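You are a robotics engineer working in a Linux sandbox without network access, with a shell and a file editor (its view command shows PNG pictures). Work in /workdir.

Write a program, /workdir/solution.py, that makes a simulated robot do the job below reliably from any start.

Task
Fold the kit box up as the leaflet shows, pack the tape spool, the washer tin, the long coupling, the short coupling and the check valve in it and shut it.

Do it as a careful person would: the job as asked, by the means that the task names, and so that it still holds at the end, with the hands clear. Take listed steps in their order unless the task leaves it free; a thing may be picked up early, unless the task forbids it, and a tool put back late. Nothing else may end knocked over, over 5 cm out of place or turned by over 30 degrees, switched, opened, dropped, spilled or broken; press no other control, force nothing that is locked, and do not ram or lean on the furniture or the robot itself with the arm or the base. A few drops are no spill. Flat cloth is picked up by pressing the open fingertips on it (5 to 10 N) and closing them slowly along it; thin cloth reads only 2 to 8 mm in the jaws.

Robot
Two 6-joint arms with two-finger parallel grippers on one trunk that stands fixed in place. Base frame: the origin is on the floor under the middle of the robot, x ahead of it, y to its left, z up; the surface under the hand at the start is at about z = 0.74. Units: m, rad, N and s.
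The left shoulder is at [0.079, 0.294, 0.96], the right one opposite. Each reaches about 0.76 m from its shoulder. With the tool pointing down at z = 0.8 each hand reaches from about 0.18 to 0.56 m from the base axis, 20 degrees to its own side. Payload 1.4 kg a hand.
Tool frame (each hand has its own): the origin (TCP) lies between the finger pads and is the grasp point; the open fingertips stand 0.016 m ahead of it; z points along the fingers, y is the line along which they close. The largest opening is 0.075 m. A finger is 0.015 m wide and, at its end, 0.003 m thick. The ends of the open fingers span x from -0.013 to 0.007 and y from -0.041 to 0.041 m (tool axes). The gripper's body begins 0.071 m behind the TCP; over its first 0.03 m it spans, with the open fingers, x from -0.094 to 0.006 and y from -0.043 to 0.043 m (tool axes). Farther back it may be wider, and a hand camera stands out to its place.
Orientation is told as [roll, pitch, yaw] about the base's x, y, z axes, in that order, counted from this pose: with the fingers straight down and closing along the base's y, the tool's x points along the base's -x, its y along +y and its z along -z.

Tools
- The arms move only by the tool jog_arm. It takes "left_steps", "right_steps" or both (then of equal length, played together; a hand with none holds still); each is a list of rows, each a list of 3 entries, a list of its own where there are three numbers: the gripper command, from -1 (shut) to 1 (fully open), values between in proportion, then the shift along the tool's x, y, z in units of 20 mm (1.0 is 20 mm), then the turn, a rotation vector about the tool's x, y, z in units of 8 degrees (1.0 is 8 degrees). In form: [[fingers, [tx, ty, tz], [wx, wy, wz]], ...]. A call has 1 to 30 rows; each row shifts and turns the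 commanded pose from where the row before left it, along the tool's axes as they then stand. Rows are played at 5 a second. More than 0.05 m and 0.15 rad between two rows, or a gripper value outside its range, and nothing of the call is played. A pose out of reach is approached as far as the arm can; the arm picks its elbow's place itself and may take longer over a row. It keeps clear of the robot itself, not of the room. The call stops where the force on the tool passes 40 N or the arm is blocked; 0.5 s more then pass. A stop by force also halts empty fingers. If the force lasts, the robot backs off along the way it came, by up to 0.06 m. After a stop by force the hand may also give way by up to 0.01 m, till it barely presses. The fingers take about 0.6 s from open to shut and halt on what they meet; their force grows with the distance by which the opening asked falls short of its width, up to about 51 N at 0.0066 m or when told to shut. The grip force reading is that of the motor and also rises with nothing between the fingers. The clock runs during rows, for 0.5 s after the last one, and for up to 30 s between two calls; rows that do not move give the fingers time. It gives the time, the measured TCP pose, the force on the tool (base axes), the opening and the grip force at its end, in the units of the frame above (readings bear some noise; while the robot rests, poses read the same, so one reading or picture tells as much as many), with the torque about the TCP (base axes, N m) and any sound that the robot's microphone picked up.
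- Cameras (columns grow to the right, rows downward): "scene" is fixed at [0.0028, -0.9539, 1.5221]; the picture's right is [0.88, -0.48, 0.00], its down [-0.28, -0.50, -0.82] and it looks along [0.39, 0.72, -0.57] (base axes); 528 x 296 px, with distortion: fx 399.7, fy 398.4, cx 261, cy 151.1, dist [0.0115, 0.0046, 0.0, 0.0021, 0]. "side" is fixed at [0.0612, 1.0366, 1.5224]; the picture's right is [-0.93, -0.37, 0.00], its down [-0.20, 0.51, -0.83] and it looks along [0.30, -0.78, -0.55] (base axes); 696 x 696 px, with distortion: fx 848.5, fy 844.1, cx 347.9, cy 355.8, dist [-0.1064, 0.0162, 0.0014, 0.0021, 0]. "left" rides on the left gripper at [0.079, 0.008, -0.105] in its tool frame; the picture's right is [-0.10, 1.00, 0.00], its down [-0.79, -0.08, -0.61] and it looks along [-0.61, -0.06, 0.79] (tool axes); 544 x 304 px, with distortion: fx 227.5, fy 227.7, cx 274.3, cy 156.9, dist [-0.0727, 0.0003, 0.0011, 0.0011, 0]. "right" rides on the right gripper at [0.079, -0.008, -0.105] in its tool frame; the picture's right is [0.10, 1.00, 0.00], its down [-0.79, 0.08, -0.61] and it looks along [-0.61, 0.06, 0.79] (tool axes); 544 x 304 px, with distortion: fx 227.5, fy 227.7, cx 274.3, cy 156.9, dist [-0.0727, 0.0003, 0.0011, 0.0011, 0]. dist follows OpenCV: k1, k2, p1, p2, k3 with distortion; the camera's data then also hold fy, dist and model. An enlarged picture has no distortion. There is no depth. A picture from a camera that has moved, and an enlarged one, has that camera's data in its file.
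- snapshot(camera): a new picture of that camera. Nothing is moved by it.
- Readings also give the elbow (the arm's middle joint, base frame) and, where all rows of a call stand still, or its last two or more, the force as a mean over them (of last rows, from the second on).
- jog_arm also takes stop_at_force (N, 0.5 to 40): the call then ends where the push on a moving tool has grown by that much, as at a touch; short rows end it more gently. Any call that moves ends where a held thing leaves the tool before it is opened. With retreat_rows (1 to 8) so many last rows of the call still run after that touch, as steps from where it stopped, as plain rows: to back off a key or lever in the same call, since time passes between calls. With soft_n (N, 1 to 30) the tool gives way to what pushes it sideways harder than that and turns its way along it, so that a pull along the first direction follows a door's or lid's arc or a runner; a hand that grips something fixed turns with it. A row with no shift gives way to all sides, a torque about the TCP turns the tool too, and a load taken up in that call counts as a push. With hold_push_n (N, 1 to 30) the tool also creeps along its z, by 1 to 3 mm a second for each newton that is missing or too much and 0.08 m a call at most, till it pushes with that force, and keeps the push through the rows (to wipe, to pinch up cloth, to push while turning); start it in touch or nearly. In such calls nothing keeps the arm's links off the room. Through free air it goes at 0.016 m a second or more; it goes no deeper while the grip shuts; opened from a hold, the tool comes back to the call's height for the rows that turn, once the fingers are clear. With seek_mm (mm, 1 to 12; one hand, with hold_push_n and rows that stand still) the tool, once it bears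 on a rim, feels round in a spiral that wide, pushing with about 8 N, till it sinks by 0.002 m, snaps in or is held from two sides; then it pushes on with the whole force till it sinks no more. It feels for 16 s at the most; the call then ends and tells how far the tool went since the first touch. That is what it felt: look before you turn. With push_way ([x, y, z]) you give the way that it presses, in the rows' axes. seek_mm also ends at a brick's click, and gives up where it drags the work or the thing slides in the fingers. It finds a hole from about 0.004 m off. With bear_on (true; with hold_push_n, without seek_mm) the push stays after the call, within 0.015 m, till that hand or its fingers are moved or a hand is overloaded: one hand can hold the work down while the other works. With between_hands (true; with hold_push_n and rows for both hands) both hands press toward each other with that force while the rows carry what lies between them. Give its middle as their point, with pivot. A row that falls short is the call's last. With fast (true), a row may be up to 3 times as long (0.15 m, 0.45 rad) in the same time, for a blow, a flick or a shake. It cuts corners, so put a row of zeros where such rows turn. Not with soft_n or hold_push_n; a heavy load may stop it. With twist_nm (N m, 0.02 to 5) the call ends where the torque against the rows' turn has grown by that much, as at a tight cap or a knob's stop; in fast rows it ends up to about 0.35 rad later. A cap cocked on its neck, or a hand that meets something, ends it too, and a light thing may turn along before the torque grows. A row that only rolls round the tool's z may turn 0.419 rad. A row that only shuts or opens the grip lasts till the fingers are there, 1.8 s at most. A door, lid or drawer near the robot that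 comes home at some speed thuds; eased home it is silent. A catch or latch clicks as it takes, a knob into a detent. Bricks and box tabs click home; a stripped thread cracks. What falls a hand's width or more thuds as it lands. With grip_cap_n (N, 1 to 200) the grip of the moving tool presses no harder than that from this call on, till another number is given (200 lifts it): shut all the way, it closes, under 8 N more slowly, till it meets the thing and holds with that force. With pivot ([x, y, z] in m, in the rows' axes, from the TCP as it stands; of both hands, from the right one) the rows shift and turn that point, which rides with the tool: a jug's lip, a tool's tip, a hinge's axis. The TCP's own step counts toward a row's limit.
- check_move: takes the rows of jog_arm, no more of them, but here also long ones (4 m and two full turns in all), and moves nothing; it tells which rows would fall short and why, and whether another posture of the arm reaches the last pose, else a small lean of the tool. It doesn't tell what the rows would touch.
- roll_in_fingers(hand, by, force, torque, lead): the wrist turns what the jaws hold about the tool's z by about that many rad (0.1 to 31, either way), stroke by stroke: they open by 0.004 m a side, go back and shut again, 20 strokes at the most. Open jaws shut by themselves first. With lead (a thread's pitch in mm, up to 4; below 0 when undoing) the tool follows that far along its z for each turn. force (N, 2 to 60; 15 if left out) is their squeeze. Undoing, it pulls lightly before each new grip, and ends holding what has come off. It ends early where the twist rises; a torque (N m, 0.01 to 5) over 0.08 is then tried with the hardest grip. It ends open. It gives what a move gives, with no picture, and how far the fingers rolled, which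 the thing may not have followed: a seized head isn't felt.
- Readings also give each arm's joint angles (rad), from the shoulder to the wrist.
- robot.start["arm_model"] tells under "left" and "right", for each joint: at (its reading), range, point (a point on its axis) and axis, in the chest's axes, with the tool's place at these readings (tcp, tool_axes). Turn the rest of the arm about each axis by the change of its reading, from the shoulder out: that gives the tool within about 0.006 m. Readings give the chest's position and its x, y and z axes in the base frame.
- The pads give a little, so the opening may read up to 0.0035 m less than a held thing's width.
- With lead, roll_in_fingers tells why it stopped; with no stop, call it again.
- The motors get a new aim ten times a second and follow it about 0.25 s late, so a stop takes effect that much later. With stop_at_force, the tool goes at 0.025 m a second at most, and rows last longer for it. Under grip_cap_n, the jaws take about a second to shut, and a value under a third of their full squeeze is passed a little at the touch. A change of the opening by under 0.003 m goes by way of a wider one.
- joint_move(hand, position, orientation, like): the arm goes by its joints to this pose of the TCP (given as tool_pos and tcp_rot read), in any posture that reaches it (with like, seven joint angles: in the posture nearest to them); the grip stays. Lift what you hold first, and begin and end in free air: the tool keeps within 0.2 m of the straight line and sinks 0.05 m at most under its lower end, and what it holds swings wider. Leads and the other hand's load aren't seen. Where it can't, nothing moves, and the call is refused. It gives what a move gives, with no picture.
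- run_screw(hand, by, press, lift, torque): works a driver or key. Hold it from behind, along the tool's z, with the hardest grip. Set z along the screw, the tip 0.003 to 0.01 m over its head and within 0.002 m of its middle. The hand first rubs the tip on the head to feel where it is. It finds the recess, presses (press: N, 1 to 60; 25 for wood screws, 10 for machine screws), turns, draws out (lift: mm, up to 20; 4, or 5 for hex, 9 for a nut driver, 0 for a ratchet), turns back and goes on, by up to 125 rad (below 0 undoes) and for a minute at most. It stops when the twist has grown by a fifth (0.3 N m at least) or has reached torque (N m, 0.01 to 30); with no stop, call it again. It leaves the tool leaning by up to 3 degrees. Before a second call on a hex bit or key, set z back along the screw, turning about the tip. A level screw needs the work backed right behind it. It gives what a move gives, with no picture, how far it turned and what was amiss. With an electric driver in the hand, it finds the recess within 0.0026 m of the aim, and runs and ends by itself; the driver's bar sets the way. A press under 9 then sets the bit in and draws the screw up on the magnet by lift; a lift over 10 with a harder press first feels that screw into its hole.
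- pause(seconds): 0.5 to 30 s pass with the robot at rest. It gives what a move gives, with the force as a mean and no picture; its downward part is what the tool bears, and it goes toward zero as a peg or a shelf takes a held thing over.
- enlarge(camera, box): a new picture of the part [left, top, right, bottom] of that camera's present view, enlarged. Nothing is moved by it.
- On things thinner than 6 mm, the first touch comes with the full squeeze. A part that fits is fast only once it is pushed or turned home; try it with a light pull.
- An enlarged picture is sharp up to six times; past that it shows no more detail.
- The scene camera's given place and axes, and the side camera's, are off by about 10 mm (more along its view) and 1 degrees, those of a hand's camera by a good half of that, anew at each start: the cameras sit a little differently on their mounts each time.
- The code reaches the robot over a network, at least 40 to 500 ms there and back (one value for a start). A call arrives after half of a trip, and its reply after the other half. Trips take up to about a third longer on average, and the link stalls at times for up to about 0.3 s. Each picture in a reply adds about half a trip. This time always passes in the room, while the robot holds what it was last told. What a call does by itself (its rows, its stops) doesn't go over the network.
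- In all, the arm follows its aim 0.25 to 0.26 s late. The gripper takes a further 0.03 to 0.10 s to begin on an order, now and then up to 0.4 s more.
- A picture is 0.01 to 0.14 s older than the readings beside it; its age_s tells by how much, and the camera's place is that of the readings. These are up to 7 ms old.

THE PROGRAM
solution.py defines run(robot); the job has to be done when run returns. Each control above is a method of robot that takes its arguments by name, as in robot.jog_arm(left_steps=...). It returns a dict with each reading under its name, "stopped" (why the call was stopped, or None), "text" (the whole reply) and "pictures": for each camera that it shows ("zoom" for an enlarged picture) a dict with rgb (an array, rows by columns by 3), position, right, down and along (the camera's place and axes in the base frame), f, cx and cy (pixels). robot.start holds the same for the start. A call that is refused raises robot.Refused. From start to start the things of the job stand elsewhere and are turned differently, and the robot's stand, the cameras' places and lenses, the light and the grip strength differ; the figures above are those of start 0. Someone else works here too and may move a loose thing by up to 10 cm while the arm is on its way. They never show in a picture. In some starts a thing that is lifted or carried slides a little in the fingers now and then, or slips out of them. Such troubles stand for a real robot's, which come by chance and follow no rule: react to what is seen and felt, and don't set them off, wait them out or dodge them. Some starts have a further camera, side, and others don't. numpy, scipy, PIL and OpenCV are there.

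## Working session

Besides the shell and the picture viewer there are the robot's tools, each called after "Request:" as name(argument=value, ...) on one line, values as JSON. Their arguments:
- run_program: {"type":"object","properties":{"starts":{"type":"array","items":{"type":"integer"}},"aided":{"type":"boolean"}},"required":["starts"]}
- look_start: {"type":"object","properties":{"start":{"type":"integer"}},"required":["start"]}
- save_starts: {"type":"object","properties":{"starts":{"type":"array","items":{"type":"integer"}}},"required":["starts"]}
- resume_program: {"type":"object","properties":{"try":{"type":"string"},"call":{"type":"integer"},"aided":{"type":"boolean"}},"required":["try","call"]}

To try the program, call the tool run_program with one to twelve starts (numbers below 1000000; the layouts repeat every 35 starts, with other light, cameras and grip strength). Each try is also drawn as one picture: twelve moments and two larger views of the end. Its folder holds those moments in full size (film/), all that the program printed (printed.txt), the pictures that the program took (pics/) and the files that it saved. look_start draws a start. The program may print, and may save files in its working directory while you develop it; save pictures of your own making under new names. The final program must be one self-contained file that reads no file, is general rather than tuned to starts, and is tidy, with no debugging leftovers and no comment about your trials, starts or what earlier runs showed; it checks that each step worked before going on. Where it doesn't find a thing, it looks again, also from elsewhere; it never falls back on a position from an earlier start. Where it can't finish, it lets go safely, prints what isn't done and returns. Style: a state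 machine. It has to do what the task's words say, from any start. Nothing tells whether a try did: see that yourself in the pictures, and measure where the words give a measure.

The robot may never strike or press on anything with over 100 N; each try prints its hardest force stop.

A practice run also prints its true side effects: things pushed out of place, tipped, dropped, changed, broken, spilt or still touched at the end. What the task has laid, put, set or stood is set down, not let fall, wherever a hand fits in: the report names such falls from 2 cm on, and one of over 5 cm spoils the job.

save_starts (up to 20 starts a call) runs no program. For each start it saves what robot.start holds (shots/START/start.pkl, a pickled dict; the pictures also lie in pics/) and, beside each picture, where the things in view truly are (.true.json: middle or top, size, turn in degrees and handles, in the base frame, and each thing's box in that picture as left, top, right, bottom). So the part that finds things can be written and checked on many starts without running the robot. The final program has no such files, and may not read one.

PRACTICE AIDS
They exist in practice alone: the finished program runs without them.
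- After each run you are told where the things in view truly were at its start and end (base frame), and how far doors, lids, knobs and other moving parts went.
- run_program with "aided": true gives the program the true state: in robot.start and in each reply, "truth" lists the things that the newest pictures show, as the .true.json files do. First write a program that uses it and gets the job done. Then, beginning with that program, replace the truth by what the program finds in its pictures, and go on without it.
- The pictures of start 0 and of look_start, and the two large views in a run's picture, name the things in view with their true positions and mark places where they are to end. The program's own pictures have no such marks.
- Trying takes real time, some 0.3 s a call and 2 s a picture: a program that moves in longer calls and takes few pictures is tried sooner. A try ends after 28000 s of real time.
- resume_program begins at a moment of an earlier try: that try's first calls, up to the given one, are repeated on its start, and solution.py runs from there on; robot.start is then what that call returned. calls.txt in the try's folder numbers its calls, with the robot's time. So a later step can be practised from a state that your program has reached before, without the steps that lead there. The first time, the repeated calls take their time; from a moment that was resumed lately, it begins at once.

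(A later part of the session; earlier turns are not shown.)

Request:
run_program(starts=[1,3,4,5,7,8,9,10,11,12,14,15], aided=true)

```text
start 1: the program ran to its end; ended at 1946 s after 741 calls; force stops 0; side effects: none; picture: runs/068_start1/film.png
truly, at the start (base frame, m): kit box middle [0.396, -0.075, 0.741], turned -28.0 degrees; tape spool middle [0.364, 0.333, 0.748], turned -163.0 degrees; kit box inside top [0.397, -0.074, 0.743], turned -28.0 degrees; washer tin middle [0.596, 0.255, 0.75], turned -10.0 degrees; long coupling middle [0.532, -0.329, 0.761], turned 174.0 degrees; short coupling middle [0.288, -0.29, 0.754], turned -19.0 degrees; check valve middle [0.238, -0.267, 0.752], turned 6.0 degrees; kit box left back ear middle [0.341, 0.07, 0.741], turned to 0.0 degrees (shut 90.0, open 0.0); kit box left lid wing middle [0.397, 0.154, 0.741], turned to 0.0 degrees (shut 90.0, open 0.0); kit box wall top middle [0.334, -0.191, 0.741], turned to -0.0 degrees (shut 90.0, open 0.0); kit box left side middle [0.293, -0.02, 0.741], turned to 0.0 degrees (shut 90.0, open 0.0); kit box inner wall middle [0.321, -0.216, 0.741], turned to -0.0 degrees (shut 90.0, open 0.0); kit box front wall middle [0.348, -0.165, 0.741], turned to -0.0 degrees (shut 90.0, open 0.0); kit box left front ear middle [0.245, -0.111, 0.741], turned to -0.0 degrees (shut 90.0, open 0.0); kit box back wall middle [0.444, 0.015, 0.741], turned to -0.0 degrees (shut 90.0, open 0.0); kit box lid middle [0.49, 0.101, 0.741], turned to 0.0 degrees (shut 90.0, open 0.0)
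truly, at the end (base frame, m): kit box middle [0.39, -0.043, 0.741], turned 1.0 degrees; tape spool middle [0.345, -0.066, 0.751], turned -127.0 degrees; kit box inside top [0.39, -0.041, 0.743], turned 1.0 degrees; washer tin middle [0.429, -0.064, 0.753], turned -69.0 degrees; long coupling middle [0.379, -0.015, 0.764], turned -160.0 degrees; short coupling middle [0.429, -0.012, 0.757], turned 110.0 degrees; check valve middle [0.337, -0.004, 0.755], turned 40.0 degrees; kit box wall top middle [0.392, -0.116, 0.793], turned to 82.3 degrees (shut 90.0, open 0.0); kit box left front ear middle [0.329, -0.118, 0.767], turned to 89.6 degrees (shut 90.0, open 0.0); kit box front wall middle [0.392, -0.12, 0.767], turned to 89.5 degrees (shut 90.0, open 0.0); kit box inner wall middle [0.392, -0.112, 0.768], turned to 96.8 degrees (shut 90.0, open 0.0); kit box lid flap middle [0.391, -0.108, 0.766], turned to 85.3 degrees (shut 90.0, open 0.0); kit box right front ear middle [0.454, -0.115, 0.767], turned to 89.6 degrees (shut 90.0, open 0.0); kit box left side middle [0.298, -0.045, 0.767], turned to 89.7 degrees (shut 90.0, open 0.0); kit box lid middle [0.39, -0.036, 0.79], turned to 94.5 degrees (shut 90.0, open 0.0); kit box left lid wing middle [0.304, -0.04, 0.77], turned to 92.8 degrees (shut 90.0, open 0.0)
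truly, parts that move: kit box left back ear turns from 90 (shut) to 0 (open) degrees: 0 at the start, -77.3 to 148.5 on the way, 89.5 at the end; kit box left lid wing turns from 90 (shut) to 0 (open) degrees: 0 at the start, 0 to 172 on the way, 92.8 at the end; kit box wall top turns from 90 (shut) to 0 (open) degrees: -0 at the start, -0 to 97.5 on the way, 82.3 at the end; kit box left side turns from 90 (shut) to 0 (open) degrees: 0 at the start, 0 to 160.9 on the way, 89.7 at the end; kit box inner wall turns from 90 (shut) to 0 (open) degrees: -0 at the start, -0 to 110.1 on the way, 96.8 at the end; kit box front wall turns from 90 (shut) to 0 (open) degrees: -0 at the start, -0 to 90.9 on the way, 89.5 at the end; kit box left front ear turns from 90 (shut) to 0 (open) degrees: -0 at the start, -77.3 to 150 on the way, 89.6 at the end; kit box back wall turns from 90 (shut) to 0 (open) degrees: -0 at the start, -1.5 to 90.5 on the way, 87.7 at the end
While creasing the side walls: the box won't slide into place.
The box is folded, packed and shut.

start 3: the program ran to its end; ended at 2640 s after 1114 calls; force stops 0; side effects: none; picture: runs/068_start3/film.png
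truly, at the start (base frame, m): kit box middle [0.441, -0.128, 0.741], turned -35.0 degrees; tape spool middle [0.472, 0.342, 0.748], turned -48.0 degrees; kit box inside top [0.442, -0.126, 0.743], turned -35.0 degrees; washer tin middle [0.676, 0.317, 0.75], turned 70.0 degrees; long coupling middle [0.481, -0.395, 0.761], turned -55.0 degrees; short coupling middle [0.476, -0.534, 0.754], turned 130.0 degrees; check valve middle [0.341, -0.371, 0.752], turned 7.0 degrees; kit box inner wall middle [0.35, -0.259, 0.741], turned to -0.0 degrees (shut 90.0, open 0.0); kit box wall top middle [0.366, -0.235, 0.741], turned to -0.0 degrees (shut 90.0, open 0.0); kit box front wall middle [0.383, -0.212, 0.741], turned to -0.0 degrees (shut 90.0, open 0.0); kit box right front ear middle [0.479, -0.279, 0.741], turned to -0.0 degrees (shut 90.0, open 0.0); kit box left front ear middle [0.287, -0.145, 0.741], turned to -0.0 degrees (shut 90.0, open 0.0); kit box right side middle [0.537, -0.195, 0.741], turned to 0.0 degrees (shut 90.0, open 0.0); kit box left side middle [0.345, -0.061, 0.741], turned to 0.0 degrees (shut 90.0, open 0.0); kit box back wall middle [0.5, -0.044, 0.741], turned to -0.0 degrees (shut 90.0, open 0.0); kit box right back ear middle [0.595, -0.111, 0.741], turned to 0.0 degrees (shut 90.0, open 0.0)
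truly, at the end (base frame, m): kit box middle [0.382, -0.035, 0.741], turned 1.0 degrees; tape spool middle [0.343, -0.057, 0.751], turned -4.0 degrees; kit box inside top [0.382, -0.033, 0.743], turned 1.0 degrees; washer tin middle [0.422, -0.056, 0.753], turned -10.0 degrees; long coupling middle [0.38, -0.008, 0.764], turned -6.0 degrees; short coupling middle [0.425, 0.0, 0.757], turned -131.0 degrees; check valve middle [0.332, 0.001, 0.755], turned 128.0 degrees; kit box lid flap middle [0.378, 0.237, 0.813], turned to 51.3 degrees (shut 90.0, open 0.0); kit box left lid wing middle [0.293, 0.156, 0.794], turned to 92.2 degrees (shut 90.0, open 0.0); kit box lid middle [0.379, 0.16, 0.775], turned to -0.5 degrees (shut 90.0, open 0.0); kit box right lid wing middle [0.465, 0.159, 0.794], turned to 92.9 degrees (shut 90.0, open 0.0); kit box wall top middle [0.383, -0.109, 0.793], turned to 82.0 degrees (shut 90.0, open 0.0); kit box left front ear middle [0.321, -0.109, 0.768], turned to 89.6 degrees (shut 90.0, open 0.0); kit box front wall middle [0.383, -0.112, 0.767], turned to 89.5 degrees (shut 90.0, open 0.0); kit box inner wall middle [0.383, -0.105, 0.768], turned to 97.1 degrees (shut 90.0, open 0.0); kit box right front ear middle [0.446, -0.108, 0.768], turned to 89.6 degrees (shut 90.0, open 0.0)
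truly, parts that move: kit box inner wall turns from 90 (shut) to 0 (open) degrees: -0 at the start, -0 to 112 on the way, 97.1 at the end; kit box wall top turns from 90 (shut) to 0 (open) degrees: -0 at the start, -0 to 97.6 on the way, 82 at the end; kit box front wall turns from 90 (shut) to 0 (open) degrees: -0 at the start, -0.1 to 90.7 on the way, 89.5 at the end; kit box right front ear turns from 90 (shut) to 0 (open) degrees: -0 at the start, -76.6 to 149.1 on the way, 89.6 at the end; kit box left front ear turns from 90 (shut) to 0 (open) degrees: -0 at the start, -78.1 to 150.8 on the way, 89.6 at the end; kit box right side turns from 90 (shut) to 0 (open) degrees: 0 at the start, 0 to 160.6 on the way, 88.9 at the end; kit box left side turns from 90 (shut) to 0 (open) degrees: 0 at the start, 0 to 161 on the way, 88.9 at the end; kit box back wall turns from 90 (shut) to 0 (open) degrees: -0 at the start, -1.4 to 48.8 on the way, 16.1 at the end
While packing the parts: the short coupling is out of reach.
While packing the parts: the short coupling is out of reach.
While packing the parts: the short coupling is out of reach.
While packing the parts: the short coupling is out of reach.
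While packing the parts: the short coupling is out of reach.
While packing the parts: the short coupling is out of reach.
While packing the parts: the short coupling is out of reach.
While packing the parts: the short coupling is out of reach.
While packing the parts: the short coupling is out of reach.
While packing the parts: not found: short coupling.
While packing the parts: the short coupling is out of reach.
While packing the parts: the short coupling is out of reach.
Not done: packing the parts; checking the contents; shutting the lid.

start 4: the program ran to its end; ended at 3027 s after 1140 calls; force stops 0; side effects: none; picture: runs/068_start4/film.png
truly, at the start (base frame, m): kit box middle [0.431, -0.002, 0.741], turned 2.0 degrees; tape spool middle [0.655, 0.384, 0.748], turned 4.0 degrees; kit box inside top [0.431, -0.001, 0.743], turned 2.0 degrees; washer tin middle [0.338, 0.355, 0.75], turned 13.0 degrees; long coupling middle [0.537, -0.214, 0.761], turned -105.0 degrees; short coupling middle [0.514, -0.326, 0.754], turned -163.0 degrees; check valve middle [0.436, -0.266, 0.752], turned -113.0 degrees; kit box left back ear middle [0.311, 0.096, 0.741], turned to 0.0 degrees (shut 90.0, open 0.0); kit box left lid wing middle [0.318, 0.197, 0.741], turned to 0.0 degrees (shut 90.0, open 0.0); kit box back wall middle [0.428, 0.1, 0.741], turned to -0.0 degrees (shut 90.0, open 0.0); kit box left side middle [0.314, -0.006, 0.741], turned to 0.0 degrees (shut 90.0, open 0.0); kit box lid middle [0.425, 0.197, 0.741], turned to 0.0 degrees (shut 90.0, open 0.0); kit box lid flap middle [0.422, 0.289, 0.741], turned to 0.0 degrees (shut 90.0, open 0.0); kit box right lid wing middle [0.531, 0.204, 0.741], turned to 0.0 degrees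 (shut 90.0, open 0.0); kit box left front ear middle [0.318, -0.109, 0.741], turned to -0.0 degrees (shut 90.0, open 0.0); kit box right back ear middle [0.545, 0.103, 0.741], turned to 0.0 degrees (shut 90.0, open 0.0)
truly, at the end (base frame, m): kit box middle [0.388, -0.031, 0.741], turned 0.0 degrees; tape spool middle [0.339, -0.058, 0.751], turned 47.0 degrees; kit box inside top [0.388, -0.029, 0.743], turned 0.0 degrees; washer tin middle [0.428, -0.051, 0.753], turned -63.0 degrees; long coupling middle [0.385, -0.001, 0.764], turned -84.0 degrees; short coupling middle [0.431, 0.004, 0.757], turned -71.0 degrees; check valve middle [0.336, 0.006, 0.755], turned -16.0 degrees; kit box lid flap middle [0.388, 0.241, 0.813], turned to 52.2 degrees (shut 90.0, open 0.0); kit box left lid wing middle [0.302, 0.162, 0.794], turned to 93.4 degrees (shut 90.0, open 0.0); kit box lid middle [0.388, 0.164, 0.774], turned to -0.6 degrees (shut 90.0, open 0.0); kit box right lid wing middle [0.474, 0.162, 0.794], turned to 93.5 degrees (shut 90.0, open 0.0); kit box wall top middle [0.388, -0.104, 0.793], turned to 80.5 degrees (shut 90.0, open 0.0); kit box left front ear middle [0.325, -0.104, 0.767], turned to 89.6 degrees (shut 90.0, open 0.0); kit box front wall middle [0.388, -0.108, 0.767], turned to 89.5 degrees (shut 90.0, open 0.0); kit box inner wall middle [0.388, -0.101, 0.769], turned to 98.6 degrees (shut 90.0, open 0.0); kit box right front ear middle [0.45, -0.104, 0.768], turned to 89.6 degrees (shut 90.0, open 0.0)
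truly, parts that move: kit box left back ear turns from 90 (shut) to 0 (open) degrees: 0 at the start, -78 to 149.5 on the way, 82.2 at the end; kit box left lid wing turns from 90 (shut) to 0 (open) degrees: 0 at the start, 0 to 172 on the way, 93.4 at the end; kit box back wall turns from 90 (shut) to 0 (open) degrees: -0 at the start, -1.5 to 48.7 on the way, 15.8 at the end; kit box left side turns from 90 (shut) to 0 (open) degrees: 0 at the start, 0 to 161.1 on the way, 89.2 at the end; kit box lid turns from 90 (shut) to 0 (open) degrees: 0 at the start, -0.6 to 0.4 on the way, -0.6 at the end; kit box lid flap turns from 90 (shut) to 0 (open) degrees: 0 at the start, 0 to 101.6 on the way, 52.2 at the end; kit box right lid wing turns from 90 (shut) to 0 (open) degrees: 0 at the start, 0 to 172 on the way, 93.5 at the end; kit box left front ear turns from 90 (shut) to 0 (open) degrees: -0 at the start, -78.1 to 150.3 on the way, 89.6 at the end
While packing the parts: the short coupling can't be made out.
While packing the parts: the short coupling is out of reach.
While packing the parts: the short coupling is out of reach.
While packing the parts: the short coupling is out of reach.
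While packing the parts: the short coupling is out of reach.
While packing the parts: the short coupling is out of reach.
While packing the parts: the short coupling is out of reach.
While packing the parts: the short coupling is out of reach.
While packing the parts: the short coupling is out of reach.
While packing the parts: the short coupling is out of reach.
While packing the parts: the short coupling is out of reach.
While packing the parts: the short coupling can't be made out.
Not done: packing the parts; checking the contents; shutting the lid.

start 5: the program ran to its end; ended at 3722 s after 1478 calls; force stops 0; side effects: none; picture: runs/068_start5/film.png
truly, at the start (base frame, m): kit box middle [0.422, -0.029, 0.741], turned -6.0 degrees; tape spool middle [0.32, 0.316, 0.748], turned 39.0 degrees; kit box inside top [0.422, -0.028, 0.743], turned -6.0 degrees; washer tin middle [0.704, 0.182, 0.75], turned -8.0 degrees; long coupling middle [0.329, -0.274, 0.761], turned 87.0 degrees; short coupling middle [0.564, -0.265, 0.754], turned 12.0 degrees; check valve middle [0.623, -0.028, 0.752], turned 87.0 degrees; kit box left back ear middle [0.315, 0.083, 0.741], turned to 0.0 degrees (shut 90.0, open 0.0); kit box left side middle [0.305, -0.018, 0.741], turned to 0.0 degrees (shut 90.0, open 0.0); kit box left lid wing middle [0.335, 0.182, 0.741], turned to 0.0 degrees (shut 90.0, open 0.0); kit box back wall middle [0.432, 0.073, 0.741], turned to -0.0 degrees (shut 90.0, open 0.0); kit box lid middle [0.441, 0.169, 0.741], turned to 0.0 degrees (shut 90.0, open 0.0); kit box left front ear middle [0.295, -0.12, 0.741], turned to -0.0 degrees (shut 90.0, open 0.0); kit box lid flap middle [0.45, 0.261, 0.741], turned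 to 0.0 degrees (shut 90.0, open 0.0); kit box front wall middle [0.412, -0.131, 0.741], turned to -0.0 degrees (shut 90.0, open 0.0); kit box right back ear middle [0.548, 0.061, 0.741], turned to 0.0 degrees (shut 90.0, open 0.0)
truly, at the end (base frame, m): kit box middle [0.385, -0.035, 0.741], turned 0.0 degrees; tape spool middle [0.341, -0.053, 0.751], turned 85.0 degrees; kit box inside top [0.385, -0.034, 0.743], turned 0.0 degrees; washer tin middle [0.426, -0.053, 0.753], turned -61.0 degrees; long coupling middle [0.38, -0.004, 0.764], turned 112.0 degrees; short coupling middle [0.426, -0.001, 0.757], turned 92.0 degrees; check valve middle [0.334, 0.003, 0.755], turned -175.0 degrees; kit box lid flap middle [0.384, 0.239, 0.804], turned to 51.5 degrees (shut 90.0, open 0.0); kit box left lid wing middle [0.298, 0.159, 0.789], turned to 92.7 degrees (shut 90.0, open 0.0); kit box lid middle [0.384, 0.161, 0.769], turned to -0.8 degrees (shut 90.0, open 0.0); kit box right lid wing middle [0.47, 0.16, 0.789], turned to 92.6 degrees (shut 90.0, open 0.0); kit box wall top middle [0.386, -0.109, 0.793], turned to 79.3 degrees (shut 90.0, open 0.0); kit box left front ear middle [0.323, -0.109, 0.768], turned to 89.6 degrees (shut 90.0, open 0.0); kit box front wall middle [0.386, -0.112, 0.767], turned to 89.5 degrees (shut 90.0, open 0.0); kit box inner wall middle [0.386, -0.105, 0.769], turned to 99.7 degrees (shut 90.0, open 0.0); kit box right front ear middle [0.449, -0.108, 0.768], turned to 89.6 degrees (shut 90.0, open 0.0)
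truly, parts that move: kit box left back ear turns from 90 (shut) to 0 (open) degrees: 0 at the start, -78.9 to 148.9 on the way, 81.1 at the end; kit box left side turns from 90 (shut) to 0 (open) degrees: 0 at the start, 0 to 161.6 on the way, 88.9 at the end; kit box left lid wing turns from 90 (shut) to 0 (open) degrees: 0 at the start, 0 to 172 on the way, 92.7 at the end; kit box back wall turns from 90 (shut) to 0 (open) degrees: -0 at the start, -1.4 to 44.3 on the way, 13.6 at the end; kit box lid turns from 90 (shut) to 0 (open) degrees: 0 at the start, -0.8 to 0.3 on the way, -0.8 at the end; kit box left front ear turns from 90 (shut) to 0 (open) degrees: -0 at the start, -78.8 to 150.8 on the way, 89.6 at the end; kit box lid flap turns from 90 (shut) to 0 (open) degrees: 0 at the start, 0 to 101.7 on the way, 51.5 at the end; kit box front wall turns from 90 (shut) to 0 (open) degrees: -0 at the start, -0.1 to 91 on the way, 89.5 at the end
While packing the parts: the short coupling is out of reach.
While packing the parts: the short coupling can't be made out.
While packing the parts: the short coupling can't be made out.
While packing the parts: the short coupling can't be made out.
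While packing the parts: the short coupling can't be made out.
While packing the parts: the short coupling isn't in the fingers.
While packing the parts: the short coupling can't be made out.
While packing the parts: the short coupling can't be made out.
While packing the parts: the short coupling can't be made out.
While packing the parts: the short coupling can't be made out.
While packing the parts: the short coupling can't be made out.
While packing the parts: the short coupling can't be made out.
Not done: packing the parts; checking the contents; shutting the lid.

start 7: the program ran to its end; ended at 1797 s after 777 calls; force stops 0; side effects: none; picture: runs/068_start7/film.png
truly, at the start (base frame, m): kit box middle [0.48, -0.018, 0.741], turned -177.0 degrees; tape spool middle [0.6, 0.238, 0.748], turned 68.0 degrees; kit box inside top [0.481, -0.019, 0.743], turned -177.0 degrees; washer tin middle [0.388, 0.226, 0.75], turned 156.0 degrees; long coupling middle [0.457, -0.527, 0.761], turned 88.0 degrees; short coupling middle [0.377, -0.417, 0.754], turned -55.0 degrees; check valve middle [0.566, -0.394, 0.752], turned -9.0 degrees; kit box right lid wing middle [0.386, -0.226, 0.741], turned to 0.0 degrees (shut 90.0, open 0.0); kit box right back ear middle [0.37, -0.126, 0.741], turned to 0.0 degrees (shut 90.0, open 0.0); kit box lid middle [0.492, -0.217, 0.741], turned to 0.0 degrees (shut 90.0, open 0.0); kit box back wall middle [0.487, -0.12, 0.741], turned to -0.0 degrees (shut 90.0, open 0.0); kit box right side middle [0.363, -0.025, 0.741], turned to 0.0 degrees (shut 90.0, open 0.0); kit box lid flap middle [0.498, -0.309, 0.741], turned to 0.0 degrees (shut 90.0, open 0.0); kit box left lid wing middle [0.599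, -0.213, 0.741], turned to 0.0 degrees (shut 90.0, open 0.0); kit box right front ear middle [0.358, 0.078, 0.741], turned to -0.0 degrees (shut 90.0, open 0.0); kit box left back ear middle [0.603, -0.112, 0.741], turned to 0.0 degrees (shut 90.0, open 0.0)
truly, at the end (base frame, m): kit box middle [0.385, 0.045, 0.741], turned -180.0 degrees; tape spool middle [0.34, 0.065, 0.751], turned 14.0 degrees; kit box inside top [0.385, 0.044, 0.743], turned -180.0 degrees; washer tin middle [0.423, 0.071, 0.753], turned 35.0 degrees; long coupling middle [0.382, 0.011, 0.764], turned 102.0 degrees; short coupling middle [0.429, 0.008, 0.757], turned -32.0 degrees; check valve middle [0.334, 0.008, 0.755], turned 91.0 degrees; kit box lid flap middle [0.385, -0.157, 0.891], turned to 51.8 degrees (shut 90.0, open 0.0); kit box lid middle [0.385, -0.122, 0.812], turned to 40.7 degrees (shut 90.0, open 0.0); kit box right lid wing middle [0.297, -0.108, 0.826], turned to 89.2 degrees (shut 90.0, open 0.0); kit box wall top middle [0.385, 0.119, 0.793], turned to 80.1 degrees (shut 90.0, open 0.0); kit box right front ear middle [0.322, 0.119, 0.767], turned to 89.6 degrees (shut 90.0, open 0.0); kit box front wall middle [0.385, 0.122, 0.767], turned to 89.5 degrees (shut 90.0, open 0.0); kit box inner wall middle [0.385, 0.115, 0.769], turned to 98.9 degrees (shut 90.0, open 0.0); kit box left lid wing middle [0.472, -0.108, 0.826], turned to 88.4 degrees (shut 90.0, open 0.0); kit box left front ear middle [0.447, 0.119, 0.768], turned to 89.6 degrees (shut 90.0, open 0.0)
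truly, parts that move: kit box right lid wing turns from 90 (shut) to 0 (open) degrees: 0 at the start, 0 to 172 on the way, 89.2 at the end; kit box right back ear turns from 90 (shut) to 0 (open) degrees: 0 at the start, -78.8 to 149.5 on the way, 81.7 at the end; kit box lid turns from 90 (shut) to 0 (open) degrees: 0 at the start, -0.8 to 100.3 on the way, 40.7 at the end; kit box back wall turns from 90 (shut) to 0 (open) degrees: -0 at the start, -1.4 to 90.6 on the way, 15.1 at the end; kit box right side turns from 90 (shut) to 0 (open) degrees: 0 at the start, 0 to 161.6 on the way, 89.1 at the end; kit box lid flap turns from 90 (shut) to 0 (open) degrees: 0 at the start, -6 to 71.1 on the way, 51.8 at the end; kit box left lid wing turns from 90 (shut) to 0 (open) degrees: 0 at the start, 0 to 172 on the way, 88.4 at the end; kit box right front ear turns from 90 (shut) to 0 (open) degrees: -0 at the start, -78.8 to 150.2 on the way, 89.6 at the end
While shutting the lid: the lid won't go down.
While shutting the lid: the lid has sprung open.
While shutting the lid: the lid has sprung open.
While shutting the lid: the lid has sprung open.
Not done: shutting the lid.

start 8: the program ran to its end; ended at 3842 s after 1655 calls; force stops 0; side effects: none; picture: runs/068_start8/film.png
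truly, at the start (base frame, m): kit box middle [0.436, -0.12, 0.741], turned 29.0 degrees; tape spool middle [0.371, 0.245, 0.748], turned -27.0 degrees; kit box inside top [0.435, -0.119, 0.743], turned 29.0 degrees; washer tin middle [0.525, 0.204, 0.75], turned 116.0 degrees; long coupling middle [0.373, -0.528, 0.761], turned 105.0 degrees; short coupling middle [0.234, -0.385, 0.754], turned -155.0 degrees; check valve middle [0.559, -0.333, 0.752], turned -153.0 degrees; kit box left lid wing middle [0.245, 0.006, 0.741], turned to 0.0 degrees (shut 90.0, open 0.0); kit box lid middle [0.34, 0.055, 0.741], turned to 0.0 degrees (shut 90.0, open 0.0); kit box lid flap middle [0.296, 0.136, 0.741], turned to 0.0 degrees (shut 90.0, open 0.0); kit box left back ear middle [0.285, -0.087, 0.741], turned to 0.0 degrees (shut 90.0, open 0.0); kit box back wall middle [0.387, -0.031, 0.741], turned to -0.0 degrees (shut 90.0, open 0.0); kit box right lid wing middle [0.432, 0.109, 0.741], turned to 0.0 degrees (shut 90.0, open 0.0); kit box left side middle [0.333, -0.177, 0.741], turned to 0.0 degrees (shut 90.0, open 0.0); kit box left front ear middle [0.383, -0.266, 0.741], turned to -0.0 degrees (shut 90.0, open 0.0); kit box right back ear middle [0.49, 0.025, 0.741], turned to 0.0 degrees (shut 90.0, open 0.0)
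truly, at the end (base frame, m): kit box middle [0.384, -0.034, 0.741], turned 1.0 degrees; tape spool middle [0.341, -0.053, 0.751], turned 33.0 degrees; kit box inside top [0.384, -0.032, 0.743], turned 1.0 degrees; washer tin middle [0.425, -0.053, 0.753], turned 62.0 degrees; long coupling middle [0.378, -0.003, 0.764], turned 174.0 degrees; short coupling middle [0.428, 0.003, 0.757], turned 9.0 degrees; check valve middle [0.335, -0.001, 0.755], turned -42.0 degrees; kit box lid flap middle [0.38, 0.241, 0.805], turned to 50.3 degrees (shut 90.0, open 0.0); kit box left lid wing middle [0.295, 0.159, 0.789], turned to 92.2 degrees (shut 90.0, open 0.0); kit box lid middle [0.381, 0.162, 0.769], turned to 1.0 degrees (shut 90.0, open 0.0); kit box right lid wing middle [0.467, 0.162, 0.789], turned to 93.6 degrees (shut 90.0, open 0.0); kit box wall top middle [0.385, -0.108, 0.793], turned to 77.5 degrees (shut 90.0, open 0.0); kit box left front ear middle [0.322, -0.108, 0.768], turned to 89.6 degrees (shut 90.0, open 0.0); kit box front wall middle [0.385, -0.111, 0.767], turned to 89.6 degrees (shut 90.0, open 0.0); kit box inner wall middle [0.385, -0.104, 0.769], turned to 101.5 degrees (shut 90.0, open 0.0); kit box right front ear middle [0.447, -0.107, 0.768], turned to 89.6 degrees (shut 90.0, open 0.0)
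truly, parts that move: kit box left lid wing turns from 90 (shut) to 0 (open) degrees: 0 at the start, 0 to 172 on the way, 92.2 at the end; kit box lid turns from 90 (shut) to 0 (open) degrees: 0 at the start, -0.2 to 1.2 on the way, 1 at the end; kit box lid flap turns from 90 (shut) to 0 (open) degrees: 0 at the start, 0 to 99.9 on the way, 50.3 at the end; kit box left back ear turns from 90 (shut) to 0 (open) degrees: 0 at the start, -78.8 to 148.7 on the way, 80.6 at the end; kit box back wall turns from 90 (shut) to 0 (open) degrees: -0 at the start, -1.6 to 39.2 on the way, 12.4 at the end; kit box right lid wing turns from 90 (shut) to 0 (open) degrees: 0 at the start, 0 to 172 on the way, 93.6 at the end; kit box left side turns from 90 (shut) to 0 (open) degrees: 0 at the start, 0 to 161.7 on the way, 88.9 at the end; kit box left front ear turns from 90 (shut) to 0 (open) degrees: -0 at the start, -78.9 to 149.9 on the way, 89.6 at the end
While packing the parts: the short coupling can't be made out.
While packing the parts: the short coupling can't be made out.
While packing the parts: the short coupling can't be made out.
While packing the parts: the short coupling can't be made out.
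While packing the parts: the short coupling can't be made out.
While packing the parts: the short coupling can't be made out.
While packing the parts: the short coupling can't be made out.
While packing the parts: the short coupling can't be made out.
While packing the parts: the short coupling can't be made out.
While packing the parts: the short coupling can't be made out.
While packing the parts: the short coupling can't be made out.
While packing the parts: the short coupling is out of reach.
Not done: packing the parts; checking the contents; shutting the lid.

start 9: the program ran to its end; ended at 1513 s after 569 calls; force stops 0; side effects: none; picture: runs/068_start9/film.png
truly, at the start (base frame, m): kit box middle [0.373, -0.012, 0.741], turned -19.0 degrees; tape spool middle [0.27, 0.477, 0.748], turned -151.0 degrees; kit box inside top [0.373, -0.011, 0.743], turned -19.0 degrees; washer tin middle [0.489, 0.433, 0.75], turned 51.0 degrees; long coupling middle [0.607, -0.366, 0.761], turned 8.0 degrees; short coupling middle [0.352, -0.28, 0.754], turned -4.0 degrees; check valve middle [0.519, -0.119, 0.752], turned 161.0 degrees; kit box left lid wing middle [0.337, 0.214, 0.741], turned to 0.0 degrees (shut 90.0, open 0.0); kit box left back ear middle [0.294, 0.122, 0.741], turned to 0.0 degrees (shut 90.0, open 0.0); kit box lid middle [0.437, 0.176, 0.741], turned to 0.0 degrees (shut 90.0, open 0.0); kit box back wall middle [0.405, 0.085, 0.741], turned to -0.0 degrees (shut 90.0, open 0.0); kit box lid flap middle [0.466, 0.264, 0.741], turned to 0.0 degrees (shut 90.0, open 0.0); kit box left side middle [0.262, 0.025, 0.741], turned to 0.0 degrees (shut 90.0, open 0.0); kit box right lid wing middle [0.538, 0.145, 0.741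], turned to 0.0 degrees (shut 90.0, open 0.0); kit box right back ear middle [0.516, 0.046, 0.741], turned to 0.0 degrees (shut 90.0, open 0.0); kit box right side middle [0.484, -0.05, 0.741], turned to 0.0 degrees (shut 90.0, open 0.0)
truly, at the end (base frame, m): kit box middle [0.389, -0.045, 0.741], turned -1.0 degrees; tape spool middle [0.34, -0.063, 0.751], turned -170.0 degrees; kit box inside top [0.389, -0.043, 0.743], turned -1.0 degrees; washer tin middle [0.426, -0.067, 0.753], turned -31.0 degrees; short coupling middle [0.428, -0.008, 0.757], turned 67.0 degrees; kit box wall top middle [0.387, -0.118, 0.793], turned to 82.4 degrees (shut 90.0, open 0.0); kit box left front ear middle [0.325, -0.117, 0.767], turned to 89.6 degrees (shut 90.0, open 0.0); kit box front wall middle [0.387, -0.122, 0.767], turned to 89.5 degrees (shut 90.0, open 0.0); kit box inner wall middle [0.387, -0.115, 0.768], turned to 96.8 degrees (shut 90.0, open 0.0); kit box lid flap middle [0.387, -0.11, 0.765], turned to 84.8 degrees (shut 90.0, open 0.0); kit box lid middle [0.389, -0.038, 0.789], turned to 94.9 degrees (shut 90.0, open 0.0); kit box left side middle [0.297, -0.043, 0.767], turned to 89.7 degrees (shut 90.0, open 0.0); kit box left lid wing middle [0.303, -0.038, 0.77], turned to 92.6 degrees (shut 90.0, open 0.0); kit box left back ear middle [0.327, 0.03, 0.767], turned to 89.7 degrees (shut 90.0, open 0.0); kit box back wall middle [0.39, 0.033, 0.767], turned to 87.7 degrees (shut 90.0, open 0.0); kit box right side middle [0.48, -0.047, 0.767], turned to 89.7 degrees (shut 90.0, open 0.0)
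truly, parts that move: kit box left lid wing turns from 90 (shut) to 0 (open) degrees: 0 at the start, 0 to 172 on the way, 92.6 at the end; kit box left back ear turns from 90 (shut) to 0 (open) degrees: 0 at the start, -78.8 to 148.6 on the way, 89.7 at the end; kit box lid turns from 90 (shut) to 0 (open) degrees: 0 at the start, -0.8 to 94.9 on the way, 94.9 at the end; kit box back wall turns from 90 (shut) to 0 (open) degrees: -0 at the start, -1.4 to 90.5 on the way, 87.7 at the end; kit box lid flap turns from 90 (shut) to 0 (open) degrees: 0 at the start, 0 to 113.7 on the way, 84.8 at the end; kit box left side turns from 90 (shut) to 0 (open) degrees: 0 at the start, 0 to 161.5 on the way, 89.7 at the end; kit box right lid wing turns from 90 (shut) to 0 (open) degrees: 0 at the start, 0 to 172 on the way, 94.3 at the end; kit box right back ear turns from 90 (shut) to 0 (open) degrees: 0 at the start, -77.6 to 149.1 on the way, 89.7 at the end
The box is folded, packed and shut.

start 10: the program ran to its end; ended at 2087 s after 818 calls; force stops 0; side effects: none; picture: runs/068_start10/film.png
truly, at the start (base frame, m): kit box middle [0.486, -0.128, 0.741], turned 6.0 degrees; tape spool middle [0.432, 0.244, 0.748], turned 88.0 degrees; kit box inside top [0.486, -0.126, 0.743], turned 6.0 degrees; washer tin middle [0.752, 0.217, 0.75], turned -67.0 degrees; long coupling middle [0.338, -0.443, 0.761], turned 40.0 degrees; short coupling middle [0.314, -0.197, 0.754], turned -21.0 degrees; check valve middle [0.407, -0.378, 0.752], turned -154.0 degrees; kit box left front ear middle [0.38, -0.241, 0.741], turned to -0.0 degrees (shut 90.0, open 0.0); kit box inner wall middle [0.502, -0.286, 0.741], turned to -0.0 degrees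 (shut 90.0, open 0.0); kit box wall top middle [0.499, -0.258, 0.741], turned to -0.0 degrees (shut 90.0, open 0.0); kit box left lid wing middle [0.361, 0.064, 0.741], turned to 0.0 degrees (shut 90.0, open 0.0); kit box front wall middle [0.496, -0.229, 0.741], turned to -0.0 degrees (shut 90.0, open 0.0); kit box left back ear middle [0.36, -0.038, 0.741], turned to 0.0 degrees (shut 90.0, open 0.0); kit box left side middle [0.37, -0.139, 0.741], turned to 0.0 degrees (shut 90.0, open 0.0); kit box lid middle [0.467, 0.071, 0.741], turned to 0.0 degrees (shut 90.0, open 0.0); kit box back wall middle [0.476, -0.026, 0.741], turned to -0.0 degrees (shut 90.0, open 0.0)
truly, at the end (base frame, m): kit box middle [0.384, -0.033, 0.741], turned 0.0 degrees; tape spool middle [0.341, -0.055, 0.751], turned 150.0 degrees; kit box inside top [0.384, -0.031, 0.743], turned 0.0 degrees; washer tin middle [0.752, 0.217, 0.75], turned -67.0 degrees; long coupling middle [0.379, -0.008, 0.764], turned 90.0 degrees; short coupling middle [0.431, -0.002, 0.757], turned 49.0 degrees; check valve middle [0.336, 0.0, 0.755], turned -34.0 degrees; kit box lid flap middle [0.384, 0.239, 0.812], turned to 51.5 degrees (shut 90.0, open 0.0); kit box left lid wing middle [0.298, 0.16, 0.794], turned to 93.1 degrees (shut 90.0, open 0.0); kit box lid middle [0.384, 0.162, 0.774], turned to -0.6 degrees (shut 90.0, open 0.0); kit box right lid wing middle [0.47, 0.16, 0.794], turned to 93.6 degrees (shut 90.0, open 0.0); kit box wall top middle [0.384, -0.106, 0.793], turned to 83.0 degrees (shut 90.0, open 0.0); kit box left front ear middle [0.321, -0.106, 0.767], turned to 89.6 degrees (shut 90.0, open 0.0); kit box front wall middle [0.384, -0.11, 0.767], turned to 89.5 degrees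 (shut 90.0, open 0.0); kit box inner wall middle [0.384, -0.103, 0.768], turned to 96.1 degrees (shut 90.0, open 0.0); kit box right front ear middle [0.447, -0.106, 0.768], turned to 89.6 degrees (shut 90.0, open 0.0)
truly, parts that move: kit box left front ear turns from 90 (shut) to 0 (open) degrees: -0 at the start, -78.9 to 150.6 on the way, 89.6 at the end; kit box inner wall turns from 90 (shut) to 0 (open) degrees: -0 at the start, -0 to 110.1 on the way, 96.1 at the end; kit box wall top turns from 90 (shut) to 0 (open) degrees: -0 at the start, -0 to 98.2 on the way, 83 at the end; kit box left lid wing turns from 90 (shut) to 0 (open) degrees: 0 at the start, 0 to 172 on the way, 93.1 at the end; kit box front wall turns from 90 (shut) to 0 (open) degrees: -0 at the start, -0.1 to 90.7 on the way, 89.5 at the end; kit box left back ear turns from 90 (shut) to 0 (open) degrees: 0 at the start, -78.9 to 148.5 on the way, 81.9 at the end; kit box left side turns from 90 (shut) to 0 (open) degrees: 0 at the start, 0 to 161.6 on the way, 89.1 at the end; kit box lid turns from 90 (shut) to 0 (open) degrees: 0 at the start, -0.6 to 0.2 on the way, -0.6 at the end
While clearing room to fold: the tape spool isn't in the fingers.
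While packing the parts: the washer tin is out of reach.
While packing the parts: the washer tin is out of reach.
While packing the parts: the washer tin is out of reach.
While packing the parts: the washer tin is out of reach.
While packing the parts: the washer tin is out of reach.
While packing the parts: the washer tin is out of reach.
While packing the parts: the washer tin is out of reach.
While packing the parts: the washer tin is out of reach.
While packing the parts: the washer tin is out of reach.
While packing the parts: the washer tin is out of reach.
While packing the parts: the washer tin is out of reach.
While packing the parts: the washer tin is out of reach.
While packing the parts: the washer tin is out of reach.
While packing the parts: the washer tin is out of reach.
Not done: packing the parts; checking the contents; shutting the lid.

start 11: the program ran to its end; ended at 1420 s after 606 calls; force stops 0; side effects: none; picture: runs/068_start11/film.png
truly, at the start (base frame, m): kit box middle [0.432, -0.079, 0.741], turned 6.0 degrees; tape spool middle [0.337, 0.315, 0.748], turned 141.0 degrees; kit box inside top [0.432, -0.077, 0.743], turned 6.0 degrees; washer tin middle [0.581, 0.331, 0.75], turned -47.0 degrees; long coupling middle [0.584, -0.366, 0.761], turned 178.0 degrees; short coupling middle [0.447, -0.289, 0.754], turned 5.0 degrees; check valve middle [0.349, -0.329, 0.752], turned -58.0 degrees; kit box left back ear middle [0.305, 0.01, 0.741], turned to 0.0 degrees (shut 90.0, open 0.0); kit box left lid wing middle [0.304, 0.111, 0.741], turned to 0.0 degrees (shut 90.0, open 0.0); kit box left side middle [0.315, -0.092, 0.741], turned to 0.0 degrees (shut 90.0, open 0.0); kit box back wall middle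 [0.421, 0.023, 0.741], turned to -0.0 degrees (shut 90.0, open 0.0); kit box lid middle [0.411, 0.119, 0.741], turned to 0.0 degrees (shut 90.0, open 0.0); kit box lid flap middle [0.401, 0.211, 0.741], turned to 0.0 degrees (shut 90.0, open 0.0); kit box left front ear middle [0.326, -0.194, 0.741], turned to -0.0 degrees (shut 90.0, open 0.0); kit box right lid wing middle [0.516, 0.134, 0.741], turned to 0.0 degrees (shut 90.0, open 0.0); kit box right back ear middle [0.537, 0.035, 0.741], turned to 0.0 degrees (shut 90.0, open 0.0)
truly, at the end (base frame, m): kit box middle [0.39, -0.042, 0.741], turned -2.0 degrees; tape spool middle [0.345, -0.066, 0.751], turned -171.0 degrees; kit box inside top [0.39, -0.041, 0.743], turned -2.0 degrees; washer tin middle [0.43, -0.066, 0.753], turned -120.0 degrees; long coupling middle [0.384, -0.014, 0.764], turned -154.0 degrees; kit box wall top middle [0.387, -0.116, 0.793], turned to 78.8 degrees (shut 90.0, open 0.0); kit box left front ear middle [0.324, -0.113, 0.767], turned to 89.6 degrees (shut 90.0, open 0.0); kit box front wall middle [0.387, -0.119, 0.767], turned to 89.6 degrees (shut 90.0, open 0.0); kit box inner wall middle [0.387, -0.112, 0.769], turned to 100.3 degrees (shut 90.0, open 0.0); kit box lid flap middle [0.387, -0.107, 0.767], turned to 85.6 degrees (shut 90.0, open 0.0); kit box right front ear middle [0.449, -0.118, 0.767], turned to 89.6 degrees (shut 90.0, open 0.0); kit box lid middle [0.39, -0.035, 0.79], turned to 94.1 degrees (shut 90.0, open 0.0); kit box left side middle [0.298, -0.039, 0.767], turned to 89.7 degrees (shut 90.0, open 0.0); kit box left lid wing middle [0.303, -0.034, 0.771], turned to 91.6 degrees (shut 90.0, open 0.0); kit box left back ear middle [0.329, 0.034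, 0.767], turned to 89.5 degrees (shut 90.0, open 0.0); kit box back wall middle [0.393, 0.035, 0.767], turned to 87.6 degrees (shut 90.0, open 0.0)
truly, parts that move: kit box left back ear turns from 90 (shut) to 0 (open) degrees: 0 at the start, -78.9 to 148.6 on the way, 89.5 at the end; kit box left lid wing turns from 90 (shut) to 0 (open) degrees: 0 at the start, 0 to 172 on the way, 91.6 at the end; kit box left side turns from 90 (shut) to 0 (open) degrees: 0 at the start, 0 to 161.5 on the way, 89.7 at the end; kit box back wall turns from 90 (shut) to 0 (open) degrees: -0 at the start, -1.4 to 90.5 on the way, 87.6 at the end; kit box lid turns from 90 (shut) to 0 (open) degrees: 0 at the start, -0.2 to 94.1 on the way, 94.1 at the end; kit box lid flap turns from 90 (shut) to 0 (open) degrees: 0 at the start, 0 to 117 on the way, 85.6 at the end; kit box left front ear turns from 90 (shut) to 0 (open) degrees: -0 at the start, -78.8 to 150.6 on the way, 89.6 at the end; kit box right lid wing turns from 90 (shut) to 0 (open) degrees: 0 at the start, 0 to 172 on the way, 92.2 at the end
The box is folded, packed and shut.

start 12: the program ran to its end; ended at 3049 s after 1228 calls; force stops 0; side effects: none; picture: runs/068_start12/film.png
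truly, at the start (base frame, m): kit box middle [0.459, 0.033, 0.741], turned 13.0 degrees; tape spool middle [0.543, 0.418, 0.748], turned 172.0 degrees; kit box inside top [0.459, 0.035, 0.743], turned 13.0 degrees; washer tin middle [0.455, 0.453, 0.75], turned 177.0 degrees; long coupling middle [0.276, -0.206, 0.761], turned -1.0 degrees; short coupling middle [0.357, -0.239, 0.754], turned -69.0 degrees; check valve middle [0.298, -0.272, 0.752], turned -108.0 degrees; kit box left front ear middle [0.369, -0.093, 0.741], turned to -0.0 degrees (shut 90.0, open 0.0); kit box left side middle [0.345, 0.007, 0.741], turned to 0.0 degrees (shut 90.0, open 0.0); kit box front wall middle [0.483, -0.066, 0.741], turned to -0.0 degrees (shut 90.0, open 0.0); kit box wall top middle [0.49, -0.094, 0.741], turned to -0.0 degrees (shut 90.0, open 0.0); kit box inner wall middle [0.496, -0.122, 0.741], turned to -0.0 degrees (shut 90.0, open 0.0); kit box left back ear middle [0.322, 0.106, 0.741], turned to 0.0 degrees (shut 90.0, open 0.0); kit box lid flap middle [0.393, 0.317, 0.741], turned to 0.0 degrees (shut 90.0, open 0.0); kit box back wall middle [0.436, 0.133, 0.741], turned to -0.0 degrees (shut 90.0, open 0.0); kit box left lid wing middle [0.309, 0.206, 0.741], turned to 0.0 degrees (shut 90.0, open 0.0)
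truly, at the end (base frame, m): kit box middle [0.393, -0.037, 0.741], turned 2.0 degrees; tape spool middle [0.341, -0.058, 0.751], turned -154.0 degrees; kit box inside top [0.393, -0.036, 0.743], turned 2.0 degrees; washer tin middle [0.423, -0.053, 0.753], turned 93.0 degrees; long coupling middle [0.377, -0.006, 0.764], turned -45.0 degrees; short coupling middle [0.424, -0.001, 0.757], turned -10.0 degrees; check valve middle [0.331, 0.003, 0.755], turned -9.0 degrees; kit box lid flap middle [0.384, 0.235, 0.809], turned to 52.3 degrees (shut 90.0, open 0.0); kit box left lid wing middle [0.3, 0.153, 0.792], turned to 92.6 degrees (shut 90.0, open 0.0); kit box lid middle [0.386, 0.158, 0.772], turned to -0.8 degrees (shut 90.0, open 0.0); kit box right lid wing middle [0.472, 0.159, 0.792], turned to 92.7 degrees (shut 90.0, open 0.0); kit box wall top middle [0.395, -0.111, 0.793], turned to 80.2 degrees (shut 90.0, open 0.0); kit box left front ear middle [0.332, -0.113, 0.768], turned to 89.6 degrees (shut 90.0, open 0.0); kit box front wall middle [0.395, -0.114, 0.767], turned to 89.5 degrees (shut 90.0, open 0.0); kit box inner wall middle [0.395, -0.107, 0.769], turned to 98.9 degrees (shut 90.0, open 0.0); kit box right front ear middle [0.458, -0.109, 0.768], turned to 89.6 degrees (shut 90.0, open 0.0)
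truly, parts that move: kit box left front ear turns from 90 (shut) to 0 (open) degrees: -0 at the start, -78.9 to 149.8 on the way, 89.6 at the end; kit box left side turns from 90 (shut) to 0 (open) degrees: 0 at the start, 0 to 161.7 on the way, 88.8 at the end; kit box front wall turns from 90 (shut) to 0 (open) degrees: -0 at the start, -0.1 to 91 on the way, 89.5 at the end; kit box wall top turns from 90 (shut) to 0 (open) degrees: -0 at the start, -0 to 98.2 on the way, 80.2 at the end; kit box inner wall turns from 90 (shut) to 0 (open) degrees: -0 at the start, -0 to 110.2 on the way, 98.9 at the end; kit box left back ear turns from 90 (shut) to 0 (open) degrees: 0 at the start, -78.8 to 149.2 on the way, 81.3 at the end; kit box lid flap turns from 90 (shut) to 0 (open) degrees: 0 at the start, 0 to 102.6 on the way, 52.3 at the end; kit box back wall turns from 90 (shut) to 0 (open) degrees: -0 at the start, -1.5 to 48.4 on the way, 15.1 at the end
While packing the parts: the short coupling can't be made out.
While packing the parts: the short coupling is out of reach.
While packing the parts: the short coupling can't be made out.
While packing the parts: the short coupling is out of reach.
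While packing the parts: the short coupling can't be made out.
While packing the parts: the short coupling can't be made out.
While packing the parts: the short coupling is out of reach.
While packing the parts: the short coupling is out of reach.
While packing the parts: the short coupling is out of reach.
While packing the parts: the short coupling is out of reach.
While packing the parts: the short coupling is out of reach.
While packing the parts: the short coupling can't be made out.
Not done: packing the parts; checking the contents; shutting the lid.

start 14: the program ran to its end; ended at 1398 s after 576 calls; force stops 0; side effects: none; picture: runs/068_start14/film.png
truly, at the start (base frame, m): kit box middle [0.499, 0.012, 0.741], turned 171.0 degrees; tape spool middle [0.377, 0.48, 0.748], turned 11.0 degrees; kit box inside top [0.499, 0.01, 0.743], turned 171.0 degrees; washer tin middle [0.46, 0.284, 0.75], turned 174.0 degrees; long coupling middle [0.327, -0.09, 0.761], turned -102.0 degrees; short coupling middle [0.436, -0.371, 0.754], turned 120.0 degrees; check valve middle [0.542, -0.364, 0.752], turned -101.0 degrees; kit box right lid wing middle [0.362, -0.171, 0.741], turned to 0.0 degrees (shut 90.0, open 0.0); kit box right front ear middle [0.4, 0.132, 0.741], turned to -0.0 degrees (shut 90.0, open 0.0); kit box right back ear middle [0.367, -0.07, 0.741], turned to 0.0 degrees (shut 90.0, open 0.0); kit box inner wall middle [0.525, 0.169, 0.741], turned to -0.0 degrees (shut 90.0, open 0.0); kit box wall top middle [0.52, 0.141, 0.741], turned to -0.0 degrees (shut 90.0, open 0.0); kit box front wall middle [0.515, 0.113, 0.741], turned to -0.0 degrees (shut 90.0, open 0.0); kit box lid middle [0.467, -0.185,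 0.741], turned to 0.0 degrees (shut 90.0, open 0.0); kit box right side middle [0.383, 0.03, 0.741], turned to 0.0 degrees (shut 90.0, open 0.0); kit box back wall middle [0.483, -0.089, 0.741], turned to -0.0 degrees (shut 90.0, open 0.0)
truly, at the end (base frame, m): kit box middle [0.393, 0.043, 0.741], turned -179.0 degrees; tape spool middle [0.349, 0.066, 0.751], turned -58.0 degrees; kit box inside top [0.393, 0.041, 0.743], turned -179.0 degrees; washer tin middle [0.427, 0.07, 0.753], turned 42.0 degrees; long coupling middle [0.383, 0.018, 0.764], turned -165.0 degrees; short coupling middle [0.431, 0.013, 0.757], turned 156.0 degrees; check valve middle [0.34, 0.011, 0.755], turned -6.0 degrees; kit box wall top middle [0.392, 0.116, 0.793], turned to 79.1 degrees (shut 90.0, open 0.0); kit box right front ear middle [0.33, 0.115, 0.767], turned to 89.6 degrees (shut 90.0, open 0.0); kit box front wall middle [0.392, 0.12, 0.767], turned to 89.6 degrees (shut 90.0, open 0.0); kit box inner wall middle [0.392, 0.112, 0.769], turned to 100.0 degrees (shut 90.0, open 0.0); kit box lid flap middle [0.392, 0.108, 0.765], turned to 84.8 degrees (shut 90.0, open 0.0); kit box left front ear middle [0.454, 0.117, 0.767], turned to 89.6 degrees (shut 90.0, open 0.0); kit box right side middle [0.301, 0.041, 0.767], turned to 89.7 degrees (shut 90.0, open 0.0); kit box lid middle [0.393, 0.036, 0.789], turned to 94.9 degrees (shut 90.0, open 0.0); kit box right lid wing middle [0.307, 0.037, 0.77], turned to 92.0 degrees (shut 90.0, open 0.0)
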